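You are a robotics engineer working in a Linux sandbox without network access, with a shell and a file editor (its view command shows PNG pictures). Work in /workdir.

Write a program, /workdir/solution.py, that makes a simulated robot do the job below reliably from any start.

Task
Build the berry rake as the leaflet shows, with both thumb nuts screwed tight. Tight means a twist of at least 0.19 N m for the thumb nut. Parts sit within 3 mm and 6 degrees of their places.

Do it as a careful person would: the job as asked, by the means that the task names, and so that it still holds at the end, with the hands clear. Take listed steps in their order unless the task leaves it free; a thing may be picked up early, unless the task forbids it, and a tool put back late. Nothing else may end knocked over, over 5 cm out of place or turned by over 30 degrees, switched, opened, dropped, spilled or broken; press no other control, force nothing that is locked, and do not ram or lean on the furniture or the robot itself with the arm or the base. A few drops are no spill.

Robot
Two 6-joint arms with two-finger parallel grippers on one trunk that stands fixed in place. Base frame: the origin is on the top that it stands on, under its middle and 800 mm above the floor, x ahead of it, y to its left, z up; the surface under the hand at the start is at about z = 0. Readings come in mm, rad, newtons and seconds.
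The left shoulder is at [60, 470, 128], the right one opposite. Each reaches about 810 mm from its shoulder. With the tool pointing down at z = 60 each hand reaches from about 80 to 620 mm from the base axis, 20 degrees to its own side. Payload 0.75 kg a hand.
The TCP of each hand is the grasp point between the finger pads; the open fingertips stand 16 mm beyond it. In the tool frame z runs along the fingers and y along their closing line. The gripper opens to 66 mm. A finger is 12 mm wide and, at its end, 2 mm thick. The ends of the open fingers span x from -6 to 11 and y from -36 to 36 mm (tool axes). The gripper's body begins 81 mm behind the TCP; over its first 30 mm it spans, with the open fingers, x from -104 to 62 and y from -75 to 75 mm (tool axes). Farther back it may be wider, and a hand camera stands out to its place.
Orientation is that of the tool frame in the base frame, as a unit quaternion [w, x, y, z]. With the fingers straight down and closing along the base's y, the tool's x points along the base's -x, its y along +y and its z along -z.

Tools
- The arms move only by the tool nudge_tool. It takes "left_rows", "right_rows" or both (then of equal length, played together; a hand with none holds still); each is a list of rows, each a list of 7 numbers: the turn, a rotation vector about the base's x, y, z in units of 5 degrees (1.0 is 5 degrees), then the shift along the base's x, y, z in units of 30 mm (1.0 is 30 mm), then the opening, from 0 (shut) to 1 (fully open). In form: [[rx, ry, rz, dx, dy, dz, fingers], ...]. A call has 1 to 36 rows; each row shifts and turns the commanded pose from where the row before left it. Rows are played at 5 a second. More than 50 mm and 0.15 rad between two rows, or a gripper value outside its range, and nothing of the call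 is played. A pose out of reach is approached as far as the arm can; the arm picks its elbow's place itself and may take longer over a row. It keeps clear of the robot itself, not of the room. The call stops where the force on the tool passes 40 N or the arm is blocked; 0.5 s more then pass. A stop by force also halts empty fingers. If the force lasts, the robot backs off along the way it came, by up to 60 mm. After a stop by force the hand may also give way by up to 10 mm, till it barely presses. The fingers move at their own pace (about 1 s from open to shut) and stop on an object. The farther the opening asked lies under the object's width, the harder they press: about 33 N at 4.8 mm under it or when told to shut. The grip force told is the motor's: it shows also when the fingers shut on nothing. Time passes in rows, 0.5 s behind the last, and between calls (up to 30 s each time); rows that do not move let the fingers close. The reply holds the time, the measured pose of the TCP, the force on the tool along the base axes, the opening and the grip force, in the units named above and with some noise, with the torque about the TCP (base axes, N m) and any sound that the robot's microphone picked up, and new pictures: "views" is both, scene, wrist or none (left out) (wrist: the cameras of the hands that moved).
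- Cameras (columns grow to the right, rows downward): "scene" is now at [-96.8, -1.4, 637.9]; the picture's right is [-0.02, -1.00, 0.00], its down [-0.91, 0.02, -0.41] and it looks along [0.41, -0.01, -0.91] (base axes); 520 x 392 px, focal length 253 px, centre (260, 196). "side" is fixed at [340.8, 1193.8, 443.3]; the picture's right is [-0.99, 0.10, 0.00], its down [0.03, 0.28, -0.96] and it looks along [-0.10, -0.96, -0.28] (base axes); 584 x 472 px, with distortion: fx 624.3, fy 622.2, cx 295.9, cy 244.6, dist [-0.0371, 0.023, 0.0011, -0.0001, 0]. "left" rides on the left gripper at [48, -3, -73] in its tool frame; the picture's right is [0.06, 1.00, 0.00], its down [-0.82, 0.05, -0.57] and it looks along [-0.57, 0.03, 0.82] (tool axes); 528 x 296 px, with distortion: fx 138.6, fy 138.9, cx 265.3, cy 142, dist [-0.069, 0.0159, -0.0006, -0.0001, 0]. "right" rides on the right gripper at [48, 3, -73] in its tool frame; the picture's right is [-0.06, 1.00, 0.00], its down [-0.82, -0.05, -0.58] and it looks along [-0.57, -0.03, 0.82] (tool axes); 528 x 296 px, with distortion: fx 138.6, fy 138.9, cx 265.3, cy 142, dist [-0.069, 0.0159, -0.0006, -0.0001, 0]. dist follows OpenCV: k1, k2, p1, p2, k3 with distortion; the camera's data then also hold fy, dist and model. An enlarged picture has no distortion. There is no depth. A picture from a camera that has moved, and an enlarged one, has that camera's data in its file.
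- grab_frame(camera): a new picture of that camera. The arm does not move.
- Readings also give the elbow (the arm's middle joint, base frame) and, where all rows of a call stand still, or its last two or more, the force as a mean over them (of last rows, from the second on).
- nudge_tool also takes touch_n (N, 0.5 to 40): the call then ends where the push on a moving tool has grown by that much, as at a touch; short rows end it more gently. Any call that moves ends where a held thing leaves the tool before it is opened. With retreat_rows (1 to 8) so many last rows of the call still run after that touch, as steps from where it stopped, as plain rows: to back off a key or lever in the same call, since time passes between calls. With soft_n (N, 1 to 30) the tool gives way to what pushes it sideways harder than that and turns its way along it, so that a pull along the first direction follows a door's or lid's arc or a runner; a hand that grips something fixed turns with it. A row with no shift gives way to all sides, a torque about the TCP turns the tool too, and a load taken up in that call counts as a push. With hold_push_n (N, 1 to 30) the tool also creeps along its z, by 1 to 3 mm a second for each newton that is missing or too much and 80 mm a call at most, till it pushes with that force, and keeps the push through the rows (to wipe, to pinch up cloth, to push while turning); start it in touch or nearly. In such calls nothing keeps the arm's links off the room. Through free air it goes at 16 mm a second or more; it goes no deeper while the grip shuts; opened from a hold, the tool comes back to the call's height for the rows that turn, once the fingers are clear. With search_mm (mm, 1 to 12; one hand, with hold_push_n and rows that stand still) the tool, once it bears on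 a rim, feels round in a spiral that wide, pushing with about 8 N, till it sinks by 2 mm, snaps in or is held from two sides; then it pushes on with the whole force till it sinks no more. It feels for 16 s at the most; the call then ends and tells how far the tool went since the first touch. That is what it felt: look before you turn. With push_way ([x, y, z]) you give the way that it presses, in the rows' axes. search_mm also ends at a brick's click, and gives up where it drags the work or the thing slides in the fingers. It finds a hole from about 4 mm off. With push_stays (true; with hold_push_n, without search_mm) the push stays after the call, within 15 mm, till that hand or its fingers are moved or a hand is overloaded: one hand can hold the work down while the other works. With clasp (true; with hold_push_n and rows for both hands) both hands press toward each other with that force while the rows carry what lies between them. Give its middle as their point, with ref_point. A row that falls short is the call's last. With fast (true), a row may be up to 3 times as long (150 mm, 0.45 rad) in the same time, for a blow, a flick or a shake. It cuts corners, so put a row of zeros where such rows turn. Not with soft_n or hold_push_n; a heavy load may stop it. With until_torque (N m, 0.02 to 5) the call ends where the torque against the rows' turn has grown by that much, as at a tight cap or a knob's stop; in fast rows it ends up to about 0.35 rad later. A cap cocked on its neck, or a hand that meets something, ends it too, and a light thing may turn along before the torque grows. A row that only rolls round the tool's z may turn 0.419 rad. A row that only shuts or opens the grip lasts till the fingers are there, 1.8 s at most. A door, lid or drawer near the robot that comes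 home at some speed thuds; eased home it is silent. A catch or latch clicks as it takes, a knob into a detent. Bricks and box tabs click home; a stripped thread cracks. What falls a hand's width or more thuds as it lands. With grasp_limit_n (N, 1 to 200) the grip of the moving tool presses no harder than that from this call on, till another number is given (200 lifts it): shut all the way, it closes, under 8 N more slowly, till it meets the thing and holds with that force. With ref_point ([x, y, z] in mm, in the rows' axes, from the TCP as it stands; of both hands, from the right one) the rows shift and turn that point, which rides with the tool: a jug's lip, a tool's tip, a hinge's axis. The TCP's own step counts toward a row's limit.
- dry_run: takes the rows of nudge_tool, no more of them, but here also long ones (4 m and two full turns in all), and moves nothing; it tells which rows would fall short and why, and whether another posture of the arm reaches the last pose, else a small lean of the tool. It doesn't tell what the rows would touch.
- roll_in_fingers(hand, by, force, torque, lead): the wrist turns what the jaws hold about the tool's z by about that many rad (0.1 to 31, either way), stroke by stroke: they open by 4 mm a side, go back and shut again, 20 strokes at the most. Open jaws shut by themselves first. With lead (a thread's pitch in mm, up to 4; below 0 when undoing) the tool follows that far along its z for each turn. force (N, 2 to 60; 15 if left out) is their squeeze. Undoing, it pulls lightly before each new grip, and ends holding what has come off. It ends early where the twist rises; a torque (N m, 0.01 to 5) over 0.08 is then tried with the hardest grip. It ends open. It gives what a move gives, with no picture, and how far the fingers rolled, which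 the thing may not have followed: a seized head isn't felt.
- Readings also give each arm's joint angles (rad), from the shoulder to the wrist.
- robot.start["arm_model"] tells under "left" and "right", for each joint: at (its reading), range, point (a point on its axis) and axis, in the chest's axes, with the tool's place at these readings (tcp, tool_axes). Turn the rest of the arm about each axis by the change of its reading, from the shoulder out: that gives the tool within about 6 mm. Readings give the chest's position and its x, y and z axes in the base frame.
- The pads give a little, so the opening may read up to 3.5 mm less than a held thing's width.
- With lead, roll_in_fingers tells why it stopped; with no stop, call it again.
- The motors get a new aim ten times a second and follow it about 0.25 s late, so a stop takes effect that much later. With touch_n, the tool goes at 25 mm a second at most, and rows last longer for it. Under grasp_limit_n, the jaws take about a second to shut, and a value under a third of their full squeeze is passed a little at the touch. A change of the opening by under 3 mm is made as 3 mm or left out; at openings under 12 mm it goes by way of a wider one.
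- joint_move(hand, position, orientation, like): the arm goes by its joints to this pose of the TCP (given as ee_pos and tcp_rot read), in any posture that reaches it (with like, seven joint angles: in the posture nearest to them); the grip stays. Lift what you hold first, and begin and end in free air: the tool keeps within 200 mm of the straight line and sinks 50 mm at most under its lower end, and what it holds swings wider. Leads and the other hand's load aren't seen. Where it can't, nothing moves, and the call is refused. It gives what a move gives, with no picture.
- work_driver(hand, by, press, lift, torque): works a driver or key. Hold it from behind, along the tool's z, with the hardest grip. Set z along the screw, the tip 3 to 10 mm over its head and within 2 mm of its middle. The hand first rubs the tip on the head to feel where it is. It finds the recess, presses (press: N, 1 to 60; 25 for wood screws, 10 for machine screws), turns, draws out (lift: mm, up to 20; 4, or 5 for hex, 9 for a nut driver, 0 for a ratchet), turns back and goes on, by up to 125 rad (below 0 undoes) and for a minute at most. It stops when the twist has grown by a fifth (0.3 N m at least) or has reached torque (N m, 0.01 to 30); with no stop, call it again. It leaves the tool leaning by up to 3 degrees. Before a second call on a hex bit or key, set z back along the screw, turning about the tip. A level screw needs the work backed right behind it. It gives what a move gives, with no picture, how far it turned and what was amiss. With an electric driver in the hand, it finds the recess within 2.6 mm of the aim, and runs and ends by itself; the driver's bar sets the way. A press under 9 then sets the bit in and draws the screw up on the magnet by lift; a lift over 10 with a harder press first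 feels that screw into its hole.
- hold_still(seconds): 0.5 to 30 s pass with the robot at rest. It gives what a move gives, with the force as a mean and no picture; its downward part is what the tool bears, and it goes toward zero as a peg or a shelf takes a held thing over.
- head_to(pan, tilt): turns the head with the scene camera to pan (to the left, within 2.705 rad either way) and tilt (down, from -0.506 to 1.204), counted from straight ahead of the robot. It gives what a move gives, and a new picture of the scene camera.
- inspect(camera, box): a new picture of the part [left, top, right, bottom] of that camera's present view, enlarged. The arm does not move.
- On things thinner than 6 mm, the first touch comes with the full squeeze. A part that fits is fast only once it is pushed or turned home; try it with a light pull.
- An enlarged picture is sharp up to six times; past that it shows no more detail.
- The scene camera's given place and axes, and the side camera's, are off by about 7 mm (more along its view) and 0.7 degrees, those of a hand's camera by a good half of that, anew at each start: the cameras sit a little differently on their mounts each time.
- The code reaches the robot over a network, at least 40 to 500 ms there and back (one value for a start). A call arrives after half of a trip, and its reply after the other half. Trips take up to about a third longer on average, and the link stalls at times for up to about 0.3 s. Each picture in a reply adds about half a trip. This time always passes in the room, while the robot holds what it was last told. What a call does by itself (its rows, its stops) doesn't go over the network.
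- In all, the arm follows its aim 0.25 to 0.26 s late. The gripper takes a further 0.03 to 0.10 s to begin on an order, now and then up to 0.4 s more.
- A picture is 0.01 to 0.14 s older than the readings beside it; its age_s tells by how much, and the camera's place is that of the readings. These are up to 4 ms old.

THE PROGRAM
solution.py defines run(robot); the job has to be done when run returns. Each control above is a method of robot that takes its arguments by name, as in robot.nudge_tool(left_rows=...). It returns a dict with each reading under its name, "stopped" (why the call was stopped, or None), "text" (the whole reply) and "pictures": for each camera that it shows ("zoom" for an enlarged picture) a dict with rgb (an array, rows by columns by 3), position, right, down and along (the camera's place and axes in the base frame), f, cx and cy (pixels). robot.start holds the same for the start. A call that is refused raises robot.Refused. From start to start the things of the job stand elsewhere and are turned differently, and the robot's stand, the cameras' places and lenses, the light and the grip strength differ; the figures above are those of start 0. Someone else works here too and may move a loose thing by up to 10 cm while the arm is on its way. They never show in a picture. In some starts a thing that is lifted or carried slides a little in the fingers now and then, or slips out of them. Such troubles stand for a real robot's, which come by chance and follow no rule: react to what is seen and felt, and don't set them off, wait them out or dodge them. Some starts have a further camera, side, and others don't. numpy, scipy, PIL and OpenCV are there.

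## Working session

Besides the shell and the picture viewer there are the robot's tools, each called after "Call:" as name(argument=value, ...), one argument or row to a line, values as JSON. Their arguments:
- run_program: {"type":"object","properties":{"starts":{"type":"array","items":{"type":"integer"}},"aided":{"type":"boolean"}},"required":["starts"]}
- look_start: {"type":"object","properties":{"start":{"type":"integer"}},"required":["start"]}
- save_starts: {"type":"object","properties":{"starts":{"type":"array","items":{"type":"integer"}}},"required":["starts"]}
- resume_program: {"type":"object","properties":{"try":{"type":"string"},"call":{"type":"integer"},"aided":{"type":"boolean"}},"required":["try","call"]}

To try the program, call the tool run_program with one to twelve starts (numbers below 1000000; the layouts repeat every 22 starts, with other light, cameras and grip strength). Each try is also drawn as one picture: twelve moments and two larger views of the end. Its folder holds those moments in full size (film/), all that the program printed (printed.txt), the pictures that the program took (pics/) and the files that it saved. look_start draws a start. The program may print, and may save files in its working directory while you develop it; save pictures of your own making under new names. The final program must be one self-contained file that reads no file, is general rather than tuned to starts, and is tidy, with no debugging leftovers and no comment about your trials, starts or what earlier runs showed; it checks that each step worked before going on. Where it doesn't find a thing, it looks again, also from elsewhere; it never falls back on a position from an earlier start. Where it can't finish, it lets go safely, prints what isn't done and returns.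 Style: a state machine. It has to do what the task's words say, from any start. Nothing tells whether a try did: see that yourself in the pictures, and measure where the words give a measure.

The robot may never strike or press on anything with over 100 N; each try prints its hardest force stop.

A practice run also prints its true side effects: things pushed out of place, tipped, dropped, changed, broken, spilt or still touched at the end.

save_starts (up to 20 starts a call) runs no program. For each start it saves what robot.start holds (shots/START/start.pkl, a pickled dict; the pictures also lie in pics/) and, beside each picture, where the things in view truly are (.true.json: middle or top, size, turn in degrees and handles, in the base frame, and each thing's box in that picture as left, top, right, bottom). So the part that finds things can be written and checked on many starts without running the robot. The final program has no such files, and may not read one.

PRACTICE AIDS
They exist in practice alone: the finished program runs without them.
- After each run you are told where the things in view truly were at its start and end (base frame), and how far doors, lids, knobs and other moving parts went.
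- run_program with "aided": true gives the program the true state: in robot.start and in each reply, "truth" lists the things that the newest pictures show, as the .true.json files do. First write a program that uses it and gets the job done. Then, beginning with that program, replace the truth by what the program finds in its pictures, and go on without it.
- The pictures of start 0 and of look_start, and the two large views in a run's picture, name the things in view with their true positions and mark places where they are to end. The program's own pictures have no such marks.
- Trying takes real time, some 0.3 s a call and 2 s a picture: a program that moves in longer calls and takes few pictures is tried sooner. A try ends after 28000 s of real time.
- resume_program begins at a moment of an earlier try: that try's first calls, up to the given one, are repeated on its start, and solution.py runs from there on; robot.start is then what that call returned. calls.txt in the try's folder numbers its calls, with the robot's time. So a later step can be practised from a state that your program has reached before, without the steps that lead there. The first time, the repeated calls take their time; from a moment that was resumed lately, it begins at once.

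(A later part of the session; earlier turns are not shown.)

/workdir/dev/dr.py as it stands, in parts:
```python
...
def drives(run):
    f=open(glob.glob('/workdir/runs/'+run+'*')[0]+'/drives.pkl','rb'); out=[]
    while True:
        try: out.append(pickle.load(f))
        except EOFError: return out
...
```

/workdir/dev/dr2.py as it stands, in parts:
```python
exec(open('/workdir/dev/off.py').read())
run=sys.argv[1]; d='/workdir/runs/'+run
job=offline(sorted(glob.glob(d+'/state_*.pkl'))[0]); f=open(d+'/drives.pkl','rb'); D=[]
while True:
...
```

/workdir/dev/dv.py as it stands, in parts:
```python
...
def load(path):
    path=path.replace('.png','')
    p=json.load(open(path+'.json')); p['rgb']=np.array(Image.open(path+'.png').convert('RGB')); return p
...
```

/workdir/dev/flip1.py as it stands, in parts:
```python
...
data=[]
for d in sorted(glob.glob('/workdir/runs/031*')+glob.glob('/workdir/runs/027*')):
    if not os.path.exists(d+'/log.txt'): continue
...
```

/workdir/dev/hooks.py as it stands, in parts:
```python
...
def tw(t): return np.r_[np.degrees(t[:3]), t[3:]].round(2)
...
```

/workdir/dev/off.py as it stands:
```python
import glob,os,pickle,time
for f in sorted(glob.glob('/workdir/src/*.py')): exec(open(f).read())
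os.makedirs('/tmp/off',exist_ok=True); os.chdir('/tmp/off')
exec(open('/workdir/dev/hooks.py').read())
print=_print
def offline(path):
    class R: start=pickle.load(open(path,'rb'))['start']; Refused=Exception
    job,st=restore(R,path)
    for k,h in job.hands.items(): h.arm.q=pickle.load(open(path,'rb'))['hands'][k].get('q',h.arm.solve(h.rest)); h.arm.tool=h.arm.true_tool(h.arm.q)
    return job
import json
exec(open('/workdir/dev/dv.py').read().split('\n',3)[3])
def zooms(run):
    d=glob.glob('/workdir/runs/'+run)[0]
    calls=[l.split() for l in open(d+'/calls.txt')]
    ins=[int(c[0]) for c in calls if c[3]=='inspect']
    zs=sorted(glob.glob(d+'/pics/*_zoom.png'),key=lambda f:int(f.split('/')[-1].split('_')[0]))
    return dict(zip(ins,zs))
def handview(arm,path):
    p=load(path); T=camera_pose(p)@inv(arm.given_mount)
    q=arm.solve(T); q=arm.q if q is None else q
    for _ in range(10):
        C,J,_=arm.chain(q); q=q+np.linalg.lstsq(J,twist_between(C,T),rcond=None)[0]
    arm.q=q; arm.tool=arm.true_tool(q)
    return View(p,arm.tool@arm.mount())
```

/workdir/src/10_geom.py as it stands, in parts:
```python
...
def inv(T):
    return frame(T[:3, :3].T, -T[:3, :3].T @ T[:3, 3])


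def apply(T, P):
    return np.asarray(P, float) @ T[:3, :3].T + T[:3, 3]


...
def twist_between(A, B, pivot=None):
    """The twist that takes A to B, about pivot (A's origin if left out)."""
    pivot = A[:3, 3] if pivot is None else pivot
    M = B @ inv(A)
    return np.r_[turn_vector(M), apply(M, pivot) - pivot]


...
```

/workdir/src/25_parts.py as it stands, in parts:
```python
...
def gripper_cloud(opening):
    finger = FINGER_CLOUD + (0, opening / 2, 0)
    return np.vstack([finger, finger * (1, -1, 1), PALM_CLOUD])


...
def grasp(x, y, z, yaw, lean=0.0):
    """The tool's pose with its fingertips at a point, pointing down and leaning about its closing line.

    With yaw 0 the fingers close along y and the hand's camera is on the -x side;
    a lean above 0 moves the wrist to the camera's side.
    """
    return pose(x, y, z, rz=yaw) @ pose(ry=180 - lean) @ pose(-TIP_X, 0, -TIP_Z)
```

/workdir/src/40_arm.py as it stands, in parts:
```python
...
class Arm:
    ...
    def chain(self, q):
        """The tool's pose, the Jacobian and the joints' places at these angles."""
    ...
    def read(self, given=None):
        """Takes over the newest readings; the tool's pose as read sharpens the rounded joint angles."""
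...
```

Call:
run_program(
  starts=[80],
)

```text
start 80: the program ran to its end; ended at 68 s after 419 calls; force stops 0; side effects: none; picture: runs/035_start80/film.png
truly, at the start (base frame, mm): steel comb middle [263.0, 95.0, 20.0], turned -90.0 degrees; red side middle [383.0, 185.0, 41.0], turned -90.0 degrees; red side middle [328.0, 185.0, 41.0], turned -90.0 degrees; blue gate middle [223.0, -205.0, 30.0], turned -90.0 degrees; top board middle [363.0, -227.0, 28.0], turned -90.0 degrees; rake handle middle [346.0, -355.0, 42.0], turned 0.0 degrees; thumb nut middle [289.0, 331.0, 8.0], turned 83.0 degrees; thumb nut middle [283.0, 208.0, 21.0], turned -34.0 degrees; rake body middle [330.0, -55.0, 62.0], turned -90.0 degrees; rake parts board middle [298.0, -55.0, 15.0], turned -90.0 degrees; berry rake leaflet middle [525.0, -155.0, 133.0], turned -90.0 degrees; pouch top middle [519.0, 343.0, 127.0]; mycorrhizae pouch middle [459.0, 378.0, 54.0], turned -121.0 degrees; worm castings sack middle [643.0, 229.0, 106.0], turned -125.0 degrees; sack top middle [704.0, 205.0, 332.0]; ball of twine middle [315.0, 535.0, 35.0], turned -82.0 degrees
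truly, at the end (base frame, mm): steel comb middle [263.0, 95.0, 20.0], turned -90.0 degrees; red side middle [383.0, 185.0, 41.0], turned -90.0 degrees; red side middle [328.0, 185.0, 41.0], turned -90.0 degrees; blue gate middle [223.0, -205.0, 30.0], turned -90.0 degrees; top board middle [363.0, -227.0, 28.0], turned -90.0 degrees; rake handle middle [346.0, -355.0, 42.0], turned 0.0 degrees; thumb nut middle [289.0, 331.0, 8.0], turned 83.0 degrees; thumb nut middle [283.0, 208.0, 21.0], turned -34.0 degrees; small spray bottle middle [270.0, -485.0, 112.0], turned 110.0 degrees; small spray bottle trigger middle [280.0, -514.0, 180.0], turned to -0.0 degrees (shut 0.0, open 20.0); ball of twine middle [315.0, 535.0, 35.0], turned -82.0 degrees; potting scoop middle [210.0, 648.0, 21.0], turned -95.0 degrees; mycorrhizae pouch middle [459.0, 378.0, 54.0], turned -121.0 degrees; plant label middle [328.0, 635.0, 1.0], turned -90.0 degrees; pouch top middle [519.0, 343.0, 127.0]; measuring jug middle [475.0, 640.0, 73.0], turned 0.0 degrees
truly, parts that move: small spray bottle trigger turns from 0 (shut) to 20 (open) degrees: -0 at the start, -0 to -0 on the way, -0 at the end
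clock: 68.1
left_ee_pos: [201.7, 468.1, 312.9]
left_tcp_rot: [0.003, -0.001, 1.0, -0.008]
left_wrist_force: [3.1, -1.9, 4.3]
left_moment: [0.02, -0.07, 0.1]
left_opening: 66.0
left_gripper_force: 0.0
left_joint angles: [-0.007, -0.663, 0.0, 1.854, 0.017, 1.946, 0.0]
left_elbow: [-78.1, 468.9, 401.1]
right_ee_pos: [177.1, -435.2, 103.8]
right_tcp_rot: [0.0, 0.511, 0.859, -0.003]
right_wrist_force: [1.2, -2.8, 3.3]
right_moment: [-0.03, 0.05, 0.09]
right_opening: 66.0
right_gripper_force: 0.1
right_joint angles: [0.295, -0.768, 0.0, 2.615, -0.003, 1.3, 1.368]
right_elbow: [-97.9, -518.0, 385.2]
right hand out of reach, approached as far as the arm can: row 12 (row 12: the arm would meet the ro
```

```bash
cd /workdir && python3 - <<'E'
exec(open('/workdir/dev/off.py').read())
import collections
for d in sorted(glob.glob('/workdir/runs/031*')):
    f=open(d+'/drives.pkl','rb'); job=offline(sorted(glob.glob(d+'/state_*.pkl'))[0]); k=0
    while True:
        try: x=pickle.load(f)
        except EOFError: break
        e=x['q1']-x['want']
        if np.abs(e).max()>0.045:
            a=job.hands[x['arm']].arm; k+=1
            if k<4: print(d[-2:],x['n'],x['who'],x['rows'],'want',x['want'][1:3],'e',e,tw(twist_between(a.chain(x['want'])[0],a.chain(x['q1'])[0])).round(0))
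out=pickle.load(open('/workdir/runs/035_start80/dry.pkl','rb'))
import re
print(collections.Counter(re.sub(r'-?[\d.]+','N',t)[:230] for _,_,t in out).most_common(8))
E
```

```text
73 4 move 12 want [-0.67  1.88] e [-0.04 -0.   -0.05  0.02  0.04 -0.03] [-1. -1.  0. -4.  2. 13.]
73 21 go_and_look 12 want [0.79 0.58] e [-0.    0.08 -0.15  0.02  0.1  -0.  ] [ 1.  2. -0. -2. -3. -2.]
73 33 go_and_look 16 want [0.48 1.17] e [ 0.02  0.03 -0.08 -0.04  0.09  0.02] [ 3. -1. -0. -0. -1. 10.]
74 22 go_and_look 13 want [0.76 0.63] e [-0.01  0.03 -0.06  0.03  0.05 -0.01] [ 1.  2. -0. -1.  1. -1.]
74 30 go_and_look 10 want [0.73 0.7 ] e [ 0.    0.05 -0.07 -0.01  0.05 -0.01] [ 2. -0. -0.  2. -2. -9.]
74 34 go_and_look 16 want [0.45 1.22] e [ 0.01  0.02 -0.05 -0.03  0.07  0.01] [ 3. -0.  0. -0.  3.  7.]
75 22 go_and_look 12 want [0.78 0.61] e [-0.01  0.06 -0.1   0.03  0.07  0.  ] [ 1.  2.  0.  1. -2. -3.]
75 30 go_and_look 9 want [0.81 0.56] e [ 0.01  0.04 -0.06 -0.03  0.05 -0.01] [ 2. -1. -0. -1. -1. -6.]
75 34 go_and_look 16 want [0.62 0.92] e [ 0.01  0.04 -0.09 -0.03  0.08  0.01] [ 3. -1. -0.  0. -0.  3.]
76 22 go_and_look 12 want [0.69 0.76] e [-0.01  0.03 -0.08  0.03  0.07  0.  ] [ 0.  2.  0. -1.  1.  9.]
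76 29 go_and_look 8 want [0.84 0.49] e [ 0.01  0.06 -0.11 -0.03  0.07 -0.  ] [ 2. -1.  0. -3. -2. -5.]
76 34 go_and_look 16 want [0.78 0.62] e [ 0.01  0.1  -0.2  -0.04  0.15  0.01] [ 3. -1.  0.  1.  0.  2.]
77 22 go_and_look 12 want [0.75 0.65] e [-0.01  0.03 -0.1   0.03  0.08 -0.  ] [-0.  2.  0. -1.  1. 13.]
77 33 go_and_look 16 want [0.78 0.64] e [ 0.02  0.1  -0.21 -0.04  0.16  0.  ] [ 3. -1.  0. -1. -0.  5.]
77 37 go_and_look 9 want [0.73 0.66] e [-0.01  0.03 -0.05  0.03  0.04 -0.  ] [ 0.  2.  0. -1. -0.  2.]
78 22 go_and_look 12 want [0.71 0.72] e [-0.01  0.02 -0.03  0.03  0.05 -0.  ] [ 1.  2. -0. -4.  3.  0.]
78 33 go_and_look 16 want [0.81 0.57] e [ 0.01  0.1  -0.21 -0.03  0.15  0.01] [ 3. -1.  0. -1.  0.  4.]
78 37 go_and_look 9 want [0.69 0.72] e [-0.01  0.03 -0.05  0.03  0.04 -0.  ] [ 0.  2.  0. -0. -1.  0.]
79 3 move 3 want [0.51 0.56] e [ 0.    0.04 -0.07 -0.    0.03 -0.  ] [ 0.  0. -0.  2. -4. -3.]
79 4 move 12 want [-0.67  1.88] e [-0.07 -0.01 -0.04  0.03  0.03 -0.06] [-2. -1.  0. -4.  5. 11.]
79 22 go_and_look 13 want [0.81 0.57] e [-0.01  0.09 -0.15  0.04  0.1   0.  ] [ 1.  3. -0. -3. -3. -4.]
80 39 go_and_look 16 want [0.16 1.64] e [ 0.02  0.02 -0.05 -0.04  0.06  0.02] [ 3. -1. -0.  1. -1.  7.]
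80 47 park 18 want [-0.67  1.88] e [-0.03  0.01 -0.05  0.03  0.04 -0.01] [-1. -0. -0. -3. -1. 13.]
80 54 go_and_look 12 want [0.37 1.26] e [-0.01  0.03 -0.05  0.04  0.05 -0.  ] [-0.  3. -0. -1.  3. -0.]
81 34 go_and_look 16 want [0.14 1.67] e [ 0.02  0.02 -0.04 -0.03  0.06  0.02] [ 3.  0.  0. -1.  0.  5.]
81 42 park 18 want [-0.68  1.89] e [-0.06 -0.   -0.05  0.03  0.05 -0.06] [-1. -0. -0. -5.  4. 14.]
81 49 go_and_look 12 want [0.37 1.27] e [-0.02  0.01 -0.03  0.04  0.05 -0.02] [ 0.  2.  0. -1. -2.  7.]
82 22 go_and_look 12 want [0.73 0.69] e [-0.01  0.06 -0.12  0.04  0.09 -0.  ] [ 1.  3.  0. -0. -1.  0.]
82 33 go_and_look 16 want [0.84 0.53] e [ 0.01  0.12 -0.25 -0.03  0.17 -0.01] [ 3. -0.  0. -1.  1.  3.]
82 67 go_and_look 15 want [0.04 1.88] e [-0.02  0.01 -0.01  0.05  0.02 -0.05] [-0.  2.  0.  0. -1. -2.]
83 22 go_and_look 12 want [0.79 0.58] e [-0.01  0.08 -0.14  0.03  0.09 -0.01] [ 1.  2.  0.  2. -1. -3.]
83 34 go_and_look 16 want [0.41 1.26] e [ 0.02  0.02 -0.07 -0.04  0.1   0.03] [ 3. -1.  1. -2.  1. 11.]
83 42 park 18 want [-0.73  1.91] e [-0.06  0.   -0.05  0.03  0.04 -0.05] [-2. -1.  0. -3.  2. 13.]
84 3 move 3 want [0.52 0.54] e [ 0.    0.03 -0.05  0.    0.03 -0.  ] [ 0.  0. -0.  1. -2. -1.]
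84 4 move 12 want [-0.66  1.88] e [-0.05 -0.   -0.04  0.02  0.03 -0.04] [-1. -1. -0. -4.  3. 11.]
84 21 go_and_look 12 want [0.84 0.5 ] e [-0.01  0.09 -0.17  0.03  0.1   0.  ] [-0.  2.  0.  1. -3. -1.]
[('every row is in reach', 293), ("right hand would fall short: row N (row N: the arm would meet the robot's body; short by N mm and N rad; no clear posture reaches the last pose from here)", 82), ("right hand would fall short: row N (row N: the arm would meet the robot's body; short by N mm and N rad; no clear posture reaches the last pose from here; it does with the tool turned by [N, N, N] rad about the base axes)", 30), ('right hand would fall short: row N (row N: joint N at its end (N is at the shoulder); short by N mm and N rad; another posture of the arm reaches the last pose)', 7), ("right hand would fall short: row N (row N: the arm would meet the robot's body; short by N mm and N rad; another posture of the arm reaches the last pose)", 2)]
```

```bash
cd /workdir && cat > dev/self1.py <<'E'
exec(open('/workdir/dev/off.py').read())
out=pickle.load(open('/workdir/runs/035_start80/dry.pkl','rb'))
job=offline(sorted(glob.glob('/workdir/runs/034_start80/state_*.pkl'))[0]); a=job.hands['right'].arm; a.error=a.error*0
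out=[o for o in out if 'joint' not in o[2]]
bad=np.array(['body' in t for _,_,t in out]); Q=np.array([q for _,q,_ in out])
print(a.points, a.range)
def seg(P,A,B):
    t=np.clip((P-A)@(B-A)/((B-A)@(B-A)),0,1); return np.linalg.norm(P-A-np.outer(t,B-A),axis=1)
F={}
for T,q,_ in out:
    pts=a.chain(q)[2]; C=apply(T,gripper_cloud(66))
    f=dict(q2=-q[2],wrist=np.linalg.norm(apply(T,(0,0,-200))-a.shoulder),cloud=np.linalg.norm(C-a.shoulder,axis=1).min(),base=seg(C,a.shoulder*(1,1,0),a.shoulder).min())
    for h in (0,40,80,120,160): f['ax%d'%h]=np.linalg.norm(apply(T,(0,0,-h))-a.shoulder)
    for k,v in f.items(): F.setdefault(k,[]).append(v)
for k,v in F.items():
    v=np.array(v); th=min(v,key=lambda t:((v<=t)!=bad).sum()); print(k,'th %.2f wrong %d | max bad %.2f min ok %.2f'%(th,((v<=th)!=bad).sum(),v[bad].max(),v[~bad].min()))
for q4 in np.arange(2.1,0.4,-0.1):
    print('%.1f'%q4,''.join((lambda m:'.' if not m.any() else 'X' if bad[m].all() else 'o' if not bad[m].any() else '?')((abs(Q[:,4]-q4)<0.05)&(abs(Q[:,2]-q2)<0.01)) for q2 in np.arange(2.1,3.02,0.02)))
E
python3 dev/self1.py
```

```text
[[  59.81 -469.91   80.1 ]
 [  59.81 -469.91  128.1 ]
 [ 198.75 -264.94  307.6 ]
 [ 300.98 -114.06  390.  ]
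 [ 352.09  -38.67  431.3 ]
 [ 350.59  -40.97  326.6 ]] [[-3.05  3.05]
 [-1.82  1.22]
 [ 0.03  3.11]
 [-3.05  3.05]
 [-1.83  2.2 ]
 [-3.05  3.05]]
q2 th -2.63 wrong 72 | max bad -2.40 min ok -2.76
wrist th 210.81 wrong 72 | max bad 274.09 min ok 171.97
cloud th 54.50 wrong 81 | max bad 129.26 min ok 26.02
base th 54.02 wrong 81 | max bad 116.93 min ok 26.02
ax0 th 76.72 wrong 115 | max bad 210.94 min ok 76.72
ax40 th 103.11 wrong 99 | max bad 185.32 min ok 86.59
ax80 th 132.98 wrong 72 | max bad 192.54 min ok 109.77
ax120 th 154.09 wrong 66 | max bad 210.04 min ok 125.08
ax160 th 172.59 wrong 68 | max bad 240.88 min ok 146.06
2.1 ..............................................
2.0 ..............................................
1.9 ..............................................
1.8 ...oooo..o.....oo.............................
1.7 oo.....ooo..ooooooo.o.........................
1.6 .ooooo.oo.ooo.oo.ooooo.?ooo...................
1.5 .....oo..ooo.oo?oo.?????o?o.XX.X..............
1.4 ......oooooooooooo??Xo????XX?XX.XX............
1.3 .....o..o..oooooo???o????o?ooX??X.X...........
1.2 ............o.oooo?oo??.?X??X?XXXXXX..........
1.1 ..............o.ooo.ooooo.???X.XX?XXX.........
1.0 .....................ooooo..?oooXXXXXX........
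0.9 ........................ooo..X?.XoX.X.........
0.8 ........................o.o.oo.oo..XX.........
0.7 ................................o..X..........
0.6 ..............................................
0.5 ..............................................
```

```bash
cd /workdir && cat >> dev/self1.py <<'E'
print()
for q5 in np.arange(3,-3.1,-0.4):
    print('%4.1f'%q5,''.join((lambda m:'.' if not m.any() else 'X' if bad[m].all() else 'o' if not bad[m].any() else '?')((abs(Q[:,5]-q5)<0.2)&(abs(np.array(F['ax120'])-d)<2.5)) for d in np.arange(90,260,5)))
from scipy.optimize import differential_evolution
S=np.array([apply(inv(T),a.shoulder) for T,_,_ in out])
def dist(p,S=S):
    c,h=np.array([p[0],0,p[1]]),np.array(p[2:5]); return np.linalg.norm(np.maximum(np.abs(S-c)-h,0),axis=1)-p[5]
r=differential_evolution(lambda p:np.logaddexp(0,np.where(bad,1,-1)*dist(p)/4).sum(),[(-80,80),(-220,-40),(0,120),(0,100),(0,120),(20,160)],seed=0)
d=dist(r.x); print(r.x,((d<0)!=bad).sum(),np.sort(d[bad])[-12:],np.sort(d[~bad])[:12])
for y in (-405,):
  for yaw in (90,-90):
    for z in (20,40,62,85,110): print(yaw,z,dist(r.x,apply(inv(grasp(223,y,z,yaw)),[a.shoulder])).round(0),end='; ')
E
python3 dev/self1.py | tail -19
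```

```text
 3.0 ..............o.ooX...oo?oo..oo.oo
 2.6 ....X.....X.o.?oo.ooo.oo.oo.o.o...
 2.2 ....X..X..X.o.o.X..oo?o.Xoo.oo..o.
 1.8 .....XX.XX?oo.?oX?o?......o......o
 1.4 ........XoXX..X.o.X..ooo.o..oo.o.o
 1.0 .........X.X..?o?.o.oooooooooooo..
 0.6 .......oXXX.?XXXoo?.X?o...o.ooooo.
 0.2 .........X.oXooo.o..oooo.o....oo.o
-0.2 ......X..oX..Xo.X..oo.oooo...o....
-0.6 ....XXX....?.o?oooXooXoooo.oo.....
-1.0 ....XX.XXX..?X?o?oX??.X..o.o.o....
-1.4 ...X.XXX??oo?X?oXo.oo.oo..o.o.....
-1.8 .....XXX..?.X..Xo.ooooooX.oooo...o
-2.2 ...X...XX..XXo.?oo.o?..oXoo..oooo.
-2.6 ........X.Xo.o.oo?.o.?o..o.oo.o...
-3.0 .............o.....o...o......o...
[  -2.87 -111.65   85.04  100.     84.21   32.83] 69 [18.58 19.98 20.32 20.37 23.14 23.32 24.04 25.1  26.55 30.42 40.11 46.02] [-32.83 -32.83 -29.5  -26.78 -23.86 -22.52 -21.72 -19.88 -19.24 -16.81 -16.41 -15.32]
90 20 [30.]; 90 40 [30.]; 90 62 [30.]; 90 85 [30.]; 90 110 [35.]; -90 20 [30.]; -90 40 [30.]; -90 62 [30.]; -90 85 [30.]; -90 110 [35.]; 
```

```bash
cd /workdir && sed -i '/^for k,v in F.items/,$d' dev/self1.py && cat >> dev/self1.py <<'E'
for j,rg,st in ((1,np.arange(-0.2,-1.4,-0.08),0.04),(3,np.arange(0.6,-0.7,-0.1),0.05)):
  for v in rg:
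    print('%5.2f'%v,''.join((lambda m:'.' if not m.any() else 'X' if bad[m].all() else 'o' if not bad[m].any() else '?')((abs(Q[:,j]-v)<st)&(abs(Q[:,2]-q2)<0.01)) for q2 in np.arange(2.3,2.9,0.02)))
  print()
import re
for (T,q,t),b in zip(out,bad):
    if b and q[2]<2.56 or not b and q[2]>2.68: print(b,q,T[:3,3].round(0),re.findall(r'short by (.*?) rad',t))
E
python3 dev/self1.py | head -75
```

```text
[[  59.81 -469.91   80.1 ]
 [  59.81 -469.91  128.1 ]
 [ 198.75 -264.94  307.6 ]
 [ 300.98 -114.06  390.  ]
 [ 352.09  -38.67  431.3 ]
 [ 350.59  -40.97  326.6 ]] [[-3.05  3.05]
 [-1.82  1.22]
 [ 0.03  3.11]
 [-3.05  3.05]
 [-1.83  2.2 ]
 [-3.05  3.05]]
-0.20 oooo.o.oooo?oX?..XX............
-0.28 ooo.ooooX?X?..??o..X.oX........
-0.36 .ooo.o.oo...??oXX?XX?XXX.......
-0.44 .o.o.oo.oooo?ooXo.oXXX?X.XX....
-0.52 .o.oooo.oooooooo?.o.o.?.X.XX...
-0.60 ....o.ooo..oo?oXo.oo??.?XX.....
-0.68 .....o..o.oo.oooo.X?o.X..XX....
-0.76 .......oooooooo.oo.XXoXo.XX....
-0.84 .........ooooooooXoX..X?XXX....
-0.92 ..........oo..oo..?o.?.X...X...
-1.00 ...............ooo..?X.oX.X....
-1.08 ...............................
-1.16 ...............................
-1.24 ...............................
-1.32 ...............................

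 0.60 ..........................X....
 0.50 ...............................
 0.40 ..............ooo...o.o.X......
 0.30 ...o..o..oo.oo.oo.oX....XXXX...
 0.20 .o.oo.ooo.oo.ooooo?X.oX?X......
 0.10 oooo.ooo??o??????X???..X.X.....
 0.00 ooooooo?????o????X???XX.X.XX...
-0.10 ..ooo?o??o.????Xo.XooX.........
-0.20 o.oooooo.ooo?.?.?.oXo???X.X....
-0.30 .oo..o.oo.oo....o.o.??.?.......
-0.40 ..o...........oooo....X..XX....
-0.50 ............o............X.....
-0.60 .....................o.........

False [-0.34 -0.52  2.74  0.43  0.8  -1.43] [ 243. -472.   49.] []
False [ 0.3  -0.75  2.76 -0.31  0.87 -1.58] [ 231. -466.   74.] []
True [ 0.1  -0.57  2.56 -0.05  1.55  1.52] [ 147. -471.  107.] ['4.0 mm and 0.035']
True [-0.06 -0.18  2.55  0.04  1.27 -2.45] [ 177. -469.   42.] ['39.0 mm and 0.367']
False [-0.11 -0.71  2.69  0.12  0.95 -0.74] [ 227. -470.   79.] []
True [ 0.03  0.04  2.45 -0.03  1.23  2.15] [ 204. -471.   20.] ['55.0 mm and 0.419']
True [-0.19 -0.22  2.52  0.11  1.26  1.94] [ 197. -475.   52.] ['24.0 mm and 0.227']
True [-0.06 -0.06  2.48  0.04  1.31 -2.43] [ 188. -469.   39.] ['41.0 mm and 0.367']
True [ 0.08 -0.27  2.49 -0.04  1.29 -0.78] [ 206. -467.   65.] ['13.0 mm and 0.052']
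False [ 0.17 -0.53  2.69 -0.2   0.87  2.49] [ 234. -470.   54.] []
True [-0.03 -0.05  2.43  0.03  1.32 -1.8 ] [ 205. -468.   43.] ['33.0 mm and 0.227']
False [ 0.15 -0.89  2.69 -0.1   1.16 -1.21] [ 193. -467.  100.] []
True [-0.08 -0.34  2.53  0.06  1.31 -0.79] [ 191. -470.   70.] ['11.0 mm and 0.035']
True [-0.15 -0.44  2.55  0.07  1.53 -1.61] [ 149. -470.   97.] ['11.0 mm and 0.07']
True [-0.09 -0.09  2.49  0.04  1.41  0.42] [ 173. -473.   54.] ['33.0 mm and 0.105']
False [ 0.32 -0.76  2.72 -0.29  1.01  2.68] [ 219. -469.   83.] []
True [-0.28 -0.29  2.49  0.13  1.54 -0.86] [ 166. -473.   92.] ['15.0 mm and 0.052']
True [ 0.11 -0.33  2.55 -0.06  1.38  2.16] [ 171. -470.   70.] ['11.0 mm and 0.105']
True [-0.25 -0.38  2.55  0.1   1.48  0.42] [ 156. -475.   86.] ['6.0 mm and 0.017']
False [-0.42 -0.93  2.72  0.24  1.29 -1.46] [ 171. -471.   97.] []
True [ 0.02 -0.3   2.5  -0.01  1.44  2.87] [ 174. -470.   80.] ['7.0 mm and 0.087']
False [ 0.24 -0.85  2.76 -0.22  0.93 -1.8 ] [ 221. -466.   85.] []
False [-0.04 -0.98  2.69  0.01  1.3   1.52] [ 167. -473.  105.] []
True [ 0.14 -0.03  2.44 -0.08  1.33 -2.29] [ 201. -466.   42.] ['30.0 mm and 0.279']
True [-0.04 -0.16  2.5   0.01  1.46  1.28] [ 163. -473.   67.] ['10.0 mm and 0.07']
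False [-0.36 -0.54  2.7   0.4   0.9  -0.53] [ 242. -474.   62.] []
True [ 0.11 -0.04  2.4  -0.07  1.47  2.98] [ 192. -468.   64.] ['17.0 mm and 0.192']
True [ 0.38 -0.21  2.52 -0.14  1.53 -1.06] [ 153. -462.   79.] ['17.0 mm and 0.122']
False [ 0.26 -1.    2.76 -0.18  1.13  0.69] [ 189. -469.   94.] []
False [ 0.11 -0.6   2.71 -0.11  0.9  -2.42] [ 226. -468.   59.] []
True [ 0.06 -0.14  2.53 -0.03  1.16 -2.19] [ 204. -467.   31.] ['49.0 mm and 0.401']
False [ 0.12 -0.44  2.74 -0.16  0.7  -2.7 ] [ 241. -468.   29.] []
True [ 0.21 -0.35  2.55 -0.12  1.3  -2.53] [ 187. -466.   68.] ['13.0 mm and 0.14']
True [ 0.25 -0.15  2.54 -0.17  1.16 -1.07] [ 205. -464.   33.] ['49.0 mm and 0.262']
```

```bash
cd /workdir && sed -i '/^for j,rg,st in/,$d' dev/self1.py && cat >> dev/self1.py <<'E'
Ts=np.array([T for T,_,_ in out]); lean=np.degrees(np.arcsin(-Ts[:,0,2])); tip=np.array([apply(T,(0,0,16)) for T in Ts])
for lo,hi in ((-20,-7),(-7,7),(7,22),(22,40)):
  print('wrist outward',lo,hi)
  for z in np.arange(130,0,-20):
    print('%4d'%z,''.join((lambda m:'.' if not m.any() else 'X' if bad[m].all() else 'o' if not bad[m].any() else '?')((lean>lo)&(lean<=hi)&(abs(tip[:,2]-z)<10)&(abs(tip[:,0]-60-r)<2.5)) for r in np.arange(72.5,200,5)))
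print('     '+''.join('%-4d'%r for r in range(70,200,20)))
E
python3 dev/self1.py | tail -33
```

```text
wrist outward -20 -7
 130 ........o.o....o.o..oooo..
 110 ......o.....o..o......o..o
  90 ...X..Xoo..oooo....oo..o.o
  70 .......XXX..o.XX..ooo...oo
  50 ...........X..X....?.o.oo.
  30 .................X..Xo.o..
  10 ......................o.?.
wrist outward -7 7
 130 ..o..o...oo.o..o...oo.oo..
 110 .oo.o..ooo.oo.o........o..
  90 ..X.??....ooooooo.oo..ooo.
  70 .XXXX..X.......o...ooo.o.o
  50 ..X..X..XXX..X.o.....oo...
  30 ........X.XXX...oo..oo..o.
  10 ......X.X.X.?XX..X..o..o..
wrist outward 7 22
 130 o...o..o.oo.....oo..o...oo
 110 ..oo..o...o.o..o..o..ooo.o
  90 .?o.oo.oo...oo.o.oo.o..o..
  70 ...X.o.o....o.......o.oooo
  50 ..X..X....XXX.X...o...ooo.
  30 ......XXX.X.X.X..o.oo..o..
  10 XX..XXX....X..X..oo..o..o.
wrist outward 22 40
 130 .ooo.....ooooo.ooo......oo
 110 .o.o.oo.....o.o.o..o..ooo.
  90 .o?.o..oo..oo....oo..ooooo
  70 .XXXoX??.oo.Xo....o..oooo.
  50 XXX.X.X..XX.?o...o....oo..
  30 X.X.X..X.X.?X?ooo.o..oooo.
  10 ..XXXX.......Xo.o.o...o.o.
     70  90  110 130 150 170 190 
```

```bash
cd /workdir && ls && wc -l src/*.py && cat src/40_arm.py
```

```text
build.sh
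dev
old
pics
runs
shots
solution.py
src
start0
tools
   200 src/10_geom.py
   281 src/20_vision.py
   142 src/25_parts.py
   191 src/30_kinds.py
   330 src/40_arm.py
   198 src/50_head.py
   212 src/60_plan.py
   546 src/70_hand.py
   348 src/80_job.py
  2448 total


# ---------------------------------------------------------------- the arms

class Setback(Exception):
    """A step didn't work; the state machine decides what to try next."""


class Link:
    """The robot with its newest readings."""

    def __init__(self, robot):
        self.robot, self.readings = robot, robot.start

    def call(self, tool, **arguments):
        reply = getattr(self.robot, tool)(**arguments)
        if 'left_ee_pos' in reply:
            self.readings = reply
        return reply

    def enlarge(self, camera, whole, points, most=6.0):
        """An enlarged picture that holds the points; whole is a View with that camera's lens and place."""
        size = np.array([whole.width, whole.height], float)
        uv = np.clip(whole.project(points), 0, size)
        half = size / 2 * np.clip((np.ptp(uv, axis=0) / size).max(), 1 / most, 1)
        middle = np.clip((uv.min(axis=0) + uv.max(axis=0)) / 2, half, size - half)
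        return self.call('inspect', camera=camera, box=np.r_[middle - half, middle + half].round(1).tolist())['pictures']['zoom']


class Arm:
    """One arm. Its poses are true ones: the readings with a calibration learnt from its camera."""
    FULL_OPENING = 66.0
    LONGEST_REACH = 600.0
    BLOCKED = 9.0               # mm by which the aim runs ahead of a tool that has met something
    # Calibration: joint zeros, sag of three joints, shift of the foot, twist of the camera's mount.
    DOUBT = np.r_[np.radians([1.0, 1.5, 1.5, 2.5, 2.5, 3.0, 0.3, 0.3, 0.3]), 9, 9, 1.5, np.radians([0.5] * 3), 3, 3, 7]
    SCATTER = np.radians([0.06, 0.07, 0.07, 0.08, 0.08, 0.1])

    def __init__(self, link, name):
        self.link, self.name = link, name
        start = link.robot.start
        model = start['arm_model'][name]
        chest = frame(np.array(start['chest axes']).T, start['chest position'])
        self.used = [j for j, axis in enumerate(model['axis']) if np.linalg.norm(axis) > 0.5]
        self.axes = unit(np.array(model['axis'])[self.used] @ chest[:3, :3].T)
        self.points = apply(chest, np.array(model['point'])[self.used])
        self.zero = np.array(model['at'])[self.used]
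        self.range = np.array(model['range'])[self.used]
        self.end = chest @ frame(Rotation.from_matrix(np.array(model['tool_axes']).T).as_matrix(), model['tcp'])
        self.shoulder = self.points[1]
        self.side = np.sign(self.shoulder[1])
        self.lens = start['pictures'][name]
        self.given_mount = inv(self.end) @ camera_pose(self.lens)
        self.error, self.covariance = np.zeros(len(self.DOUBT)), np.diag(self.DOUBT ** 2)
        self.sightings = []
        self.slack = np.zeros(6)
        self.order = start[name + '_opening']
        self.held, self.in_hand = None, None
        self.read()
        self.aim = self.chain(self.q)[0]
        if self.aim[2, 2] < -0.999:
            # A hand that hangs about straight down has been told exactly that.
            self.aim = twisted(self.aim, np.r_[np.cross(self.aim[:3, 2], (0, 0, -1)), 0, 0, 0], self.aim[:3, 3])

    # ---- kinematics

    def chain(self, q):
        """The tool's pose, the Jacobian and the joints' places at these angles."""
        T, axes, points = np.eye(4), [], []
        for axis, point, angle in zip(self.axes, self.points, q - self.zero):
            axes.append(T[:3, :3] @ axis)
            points.append(apply(T, point))
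            R = turn_matrix(axis * angle)
            T = T @ frame(R, point - R @ point)
        T, axes, points = T @ self.end, np.array(axes), np.array(points)
        return T, np.r_[axes.T, np.cross(axes, T[:3, 3] - points).T], points

    def true_tool(self, q, error=None):
        error = self.error if error is None else error
        J = self.chain(q)[1]
        sag = np.zeros(6)
        sag[[1, 2, 4]] = error[6:9] * J[5, [1, 2, 4]] / (500, 300, 200)
        return shifted(self.chain(q + error[:6] + sag)[0], *error[9:12])

    def mount(self, error=None):
        error = self.error if error is None else error
        return self.given_mount @ twisted(np.eye(4), error[12:], np.zeros(3))

    def solve(self, T, margin=0.0):
        """The joint angles for a true pose of the tool, or None where it is out of reach."""
        wrist = apply(T, (0, 0, -200)) - self.error[9:12] - self.shoulder
        if not 150 < np.linalg.norm(wrist) < self.LONGEST_REACH - margin or np.hypot(*wrist[:2]) < 70:
            return None
        q = np.array([np.arctan2(-self.side * wrist[1], wrist[0]), 0.1, 1.6, 0.0, 1.3, 0.0])
        q[5] = wrap(q[5] + turn_vector(T @ inv(self.chain(q)[0])) @ self.chain(q)[1][:3, 5], 2 * np.pi)
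        for _ in range(30):
            miss = twist_between(self.true_tool(q), T)
            if np.abs(miss[:3]).max() < 2e-4 and np.abs(miss[3:]).max() < 0.03:
                q[5] = wrap(q[5], 2 * np.pi)
                within = (q > self.range[:, 0] + 0.06).all() and (q < self.range[:, 1] - 0.06).all()
                return q if within and q[4] > 0.25 else None
            step = np.linalg.lstsq(self.chain(q)[1], miss, rcond=None)[0]
            q = q + step * min(1.0, 0.4 / np.abs(step).max())
        return None

    # ---- readings and pictures

    def read(self, given=None):
        """Takes over the newest readings; the tool's pose as read sharpens the rounded joint angles."""
        readings = self.link.readings
        weight = 1 / np.array([3e-4] * 3 + [0.1] * 3)
        if given is None:
            w, x, y, z = readings[self.name + '_tcp_rot']
            given = frame(Rotation.from_quat([x, y, z, w]).as_matrix(), readings[self.name + '_ee_pos'])
            weight[:3] /= 2.5
        q = np.array(readings[self.name + '_joint angles'])[self.used]
        T, J, _ = self.chain(q)
        A = np.r_[J * weight[:, None], np.eye(6) / 5e-4]
        self.q = q + np.linalg.lstsq(A, np.r_[twist_between(T, given) * weight, np.zeros(6)], rcond=None)[0]
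        self.tool = self.true_tool(self.q)
        self.opening = readings[self.name + '_opening']
        self.force = np.array(readings[self.name + '_wrist_force'])

    def view(self, points=None, most=6.0):
        """A picture of these points, or else of all that lies ahead of the fingers."""
        if points is None:
            points = apply(self.tool @ self.mount(), [(x, y, 100) for x in (-95, 95) for y in (-85, 15)])
        picture = self.link.enlarge(self.name, View(self.lens, self.tool @ self.mount()), points, most)
        self.read(camera_pose(picture) @ inv(self.given_mount))
        return View(picture, self.tool @ self.mount())

    def finger_masks(self):
        return gripper_shapes(self.tool, self.opening)[:2]

    def cloud(self, T, opening=None):
        """Points all over the gripper and what it holds, with the tool at T."""
        points = gripper_cloud(max(self.opening, self.order) if opening is None else opening)
        if self.held is not None:
            points = np.vstack([points, apply(self.in_hand, self.held.shape.cloud)])
        return apply(T, points)

    # ---- calibration

    def _camera(self, q, error):
        """The camera's pose at these joint angles; with none, its pose in the tool frame."""
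        return self.mount(error) if q is None else self.true_tool(q, error) @ self.mount(error)

    def _camera_slopes(self, q, pivot):
        here = self._camera(q, self.error)
        return np.array([twist_between(here, self._camera(q, self.error + step), pivot) / step.sum()
                         for step in np.diag(self.DOUBT * 1e-3)]).T

    def doubt(self):
        """The covariance of the camera's pose now, about the TCP."""
        G = self._camera_slopes(self.q, self.tool[:3, 3])
        return G @ self.covariance @ G.T + np.diag(spread(0.25, 0.25, 0.6, 0.6) ** 2)

    def learn(self, q, camera, pivot, evidence):
        """Adds a measured pose of the camera and fits the calibration to all such poses anew."""
        noise = np.linalg.inv(evidence + np.diag(spread(20, 20, 50, 50) ** -2)) + np.diag(spread(0.12, 0.12, 0.3, 0.3) ** 2)
        self.sightings.append([q, camera, pivot, np.linalg.inv(noise), None])
        for again in range(2):
            H, b = np.diag(self.DOUBT ** -2), -self.error / self.DOUBT ** 2
            for sighting in self.sightings:
                q, camera, pivot, weight, G = sighting
                if G is None or len(self.sightings) < 5:
                    G = sighting[4] = self._camera_slopes(q, pivot)
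                miss = twist_between(self._camera(q, self.error), camera, pivot)
                if again:
                    weight = weight / (1 + miss @ weight @ miss / 25)
                H, b = H + G.T @ weight @ G, b + G.T @ weight @ miss
            self.covariance = np.linalg.inv(H)
            self.error = self.error + self.covariance @ b
        self.tool = self.true_tool(self.q)

    def sight_fingers(self):
        """Measures where the camera sits against the open fingertips."""
        tips = [(x, y, z) for x, z in ((14, 24), (-8, -8)) for y in (-50, 50)]
        view = self.view(apply(self.tool, tips))
        view.place = self.mount()
        fingers = [(shape, pose(y=k * self.opening / 2)) for k, shape in FINGERS.items()]
        pivot = np.array([0, 0, TIP_Z])
        G = self._camera_slopes(None, pivot)
        fit = Fitter([view], fingers, np.eye(4), G @ self.covariance @ G.T, pivot=pivot).search(30)
        if fit.good(0.45, 30):
            self.learn(None, inv(fit.T) @ view.place, pivot, fit.evidence)
        return fit.good(0.45, 30)

    # ---- moving

    def _play(self):
        """Half the band within which friction holds each joint against its motor."""
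        reach = abs(self.chain(self.q)[1][5, 1])
        return np.radians([0.28, 0.08 + 0.0012 * reach, 0.33, 0.1, 0.16, 0.26])

    def send(self, poses, rest=1, widest=0.145, **options):
        """Plays the steps between these poses, as the motors count them; returns the last reply."""
        fingers = float(np.clip(self.order / self.FULL_OPENING, 0, 1))
        rows = []
        for step in map(twist_between, poses, poses[1:]):
            count = int(max(np.linalg.norm(step[:3]) / widest, np.linalg.norm(step[3:]) / 48)) + 1
            rows += [step / count] * count
        rows += [np.zeros(6)] * rest
        for row in rows:
            self.aim = twisted(self.aim, row, self.aim[:3, 3])
        rows = [np.r_[np.degrees(row[:3]) / 5, row[3:] / 30, fingers].round(5).tolist() for row in rows]
        for first in range(0, len(rows), 36):
            reply = self.link.call('nudge_tool', **{self.name + '_rows': rows[first:first + 36]}, **options)
            if reply['stopped']:
                break
        self.read()
        if reply['stopped']:
            self.aim, self.slack = self.chain(self.q)[0], np.zeros(6)
            if not options:
                raise Setback('the %s arm was stopped: %s' % (self.name, reply['stopped']))
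        return reply

    def bias(self):
        """How far each joint's aim leads it beyond what friction takes up: its sag, and any push on the tool."""
        T, J, _ = self.chain(self.q)
        return np.linalg.lstsq(J, twist_between(T, self.aim), rcond=None)[0] - self.slack * self._play()

    def relax(self, bias):
        """Takes back the push that has built up since the bias was this; friction keeps the arm where it is."""
        self.slack = np.zeros(6)
        self.send([self.aim, self.chain(self.q + bias)[0]])

    def drive(self, path, chosen=None, eagerness=0.8, **options):
        """Follows a list of joint angles; each joint's aim leads it by what friction holds back."""
        before, play = self.q, self._play()
        start = command = before + self.slack * play
        poses, last, slack = [self.chain(start)[0]], before, self.slack
        for q in path:
            moving = np.abs(q - last) > np.radians(0.05) if chosen is None else chosen
            going = np.sign(q - last)
            lead = np.where(going * slack > eagerness, slack, eagerness * going)
            slack = np.where(moving, lead, slack if chosen is None else 0.6 * slack)
            command, last = q + slack * play, q
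            poses.append(self.chain(command)[0])
        reply = self.send(poses, **options)
        went = self.q - before
        self.slack = np.clip((command - self.q) / play, -1, 1)
        self.slack = np.where((np.abs(went) > np.radians(0.12)) & (went * slack > 0), np.sign(went), self.slack)
        if reply['stopped']:
            self.slack = np.zeros(6)
        return reply

    def line(self, A, B, pace=25.0):
        """Joint angles that take the TCP straight from A to B, or None."""
        qa = self.q if A is None else self.solve(A)
        A = self.tool if A is None else A
        qb = self.solve(B)
        if qa is None or qb is None:
            return None
        count = int(np.ceil(max(np.linalg.norm(B[:3, 3] - A[:3, 3]) / pace, np.abs(qb - qa).max() * 200 / pace,
                                angle_between(A, B) * 220 / pace, 0.5)))
        path = []
        for share in np.arange(1, count) / count:
            q = qa + share * (qb - qa)
            aim = frame(self.true_tool(q)[:3, :3], A[:3, 3] + share * (B[:3, 3] - A[:3, 3]))
            for _ in range(4):
                step = np.linalg.lstsq(self.chain(q)[1], twist_between(self.true_tool(q), aim), rcond=None)[0]
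                q = q + step * min(1.0, 0.3 / max(np.abs(step).max(), 1e-9))
            path.append(q)
        return path + [qb]

    def move(self, goal, pace=20.0, **options):
        path = None if goal is None else self.line(None, goal, pace)
        if path is None:
            raise Setback('out of reach')
        return self.drive(path, **options)

    def misses(self, goal, points, within):
        """The matrix that turns a twist of the tool into the points' moves, in units of their tolerance."""
        levers = apply(self.tool, points) - self.tool[:3, 3]
        return np.vstack([np.c_[np.cross(lever, np.eye(3)), np.eye(3)] / np.array(within)[:, None] for lever in levers])

    def trim(self, goal, points, within):
        """One small step toward the goal, by those joints whose scatter is worth it; False where none is."""
        A = np.vstack([self.misses(goal, points, within) / np.sqrt(len(points)), np.c_[np.eye(3) * 50, np.zeros((3, 3))]])
        miss, AJ = A @ twist_between(self.tool, goal), A @ self.chain(self.q)[1]
        scatter = (np.linalg.norm(AJ, axis=0) * self.SCATTER) ** 2
        best = (miss @ miss, np.zeros(6, bool), np.zeros(6))
        for code in range(1, 64):
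            chosen, step = (code >> np.arange(6)) & 1 > 0, np.zeros(6)
            step[chosen] = np.linalg.lstsq(AJ[:, chosen], miss, rcond=None)[0]
            cost = ((AJ @ step - miss) ** 2).sum() + 0.5 * scatter[chosen].sum()
            if cost < best[0]:
                best = (cost, chosen, step)
        if best[1].any():
            self.drive([self.q + best[2]], best[1], 0.7)
        return bool(best[1].any())

    def settle(self, goal, within, points=((TIP_X, 0, TIP_Z),), tries=12):
        """Brings points of the tool frame to their places, within so many mm along x, y and z, against the joints' friction."""
        miss = twist_between(self.tool, goal)
        if np.linalg.norm(miss[3:]) > 6 or np.linalg.norm(miss[:3]) > 0.05:
            self.move(goal, 10.0)
        free = self.bias()
        for attempt in range(tries):
            miss = twist_between(self.tool, goal)
            leeway = 1 + max(0, attempt - 5) / 10
            if np.abs(self.misses(goal, points, within) @ miss).max() < leeway and np.linalg.norm(miss[:3]) < 0.02 * leeway:
                return True
            if not self.trim(goal, points, within):
                break
            if np.linalg.norm(self.chain(self.q)[1][3:] @ (self.bias() - free)) > self.BLOCKED:
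                self.relax(free)
                break
        return False

    def roll(self, angle, pace, **options):
        """Turns the wrist alone, by so many degrees a row; returns why it was stopped, if it was."""
        self.slack[5] = np.sign(angle)
        return self.send([self.aim, self.aim @ pose(rz=angle)], 0, np.radians(pace), **options)['stopped']

    def roll_freely(self, angle):
        """Turns the empty hand; a wobble of its axis tells that the aim is reckoned askew, which is put right."""
        aim, before = self.aim, self.chain(self.q)[0]
        self.roll(angle, 20.0)
        if abs(angle) > 40:
            x, y, _ = (self.chain(self.q)[0] - before)[:3, 2] @ aim[:3, :3]
            skew = 0.5 * complex(x, y) / (np.exp(1j * np.radians(angle)) - 1)
            self.aim = self.aim @ frame(turn_matrix((-skew.imag, skew.real, 0)), np.zeros(3))

    def grip(self, opening, **options):
        """Sets the fingers and waits for them; returns the opening reached."""
        self.order = float(np.clip(opening, 0, self.FULL_OPENING))
        self.send([], rest=2, **options)
        return self.opening
```

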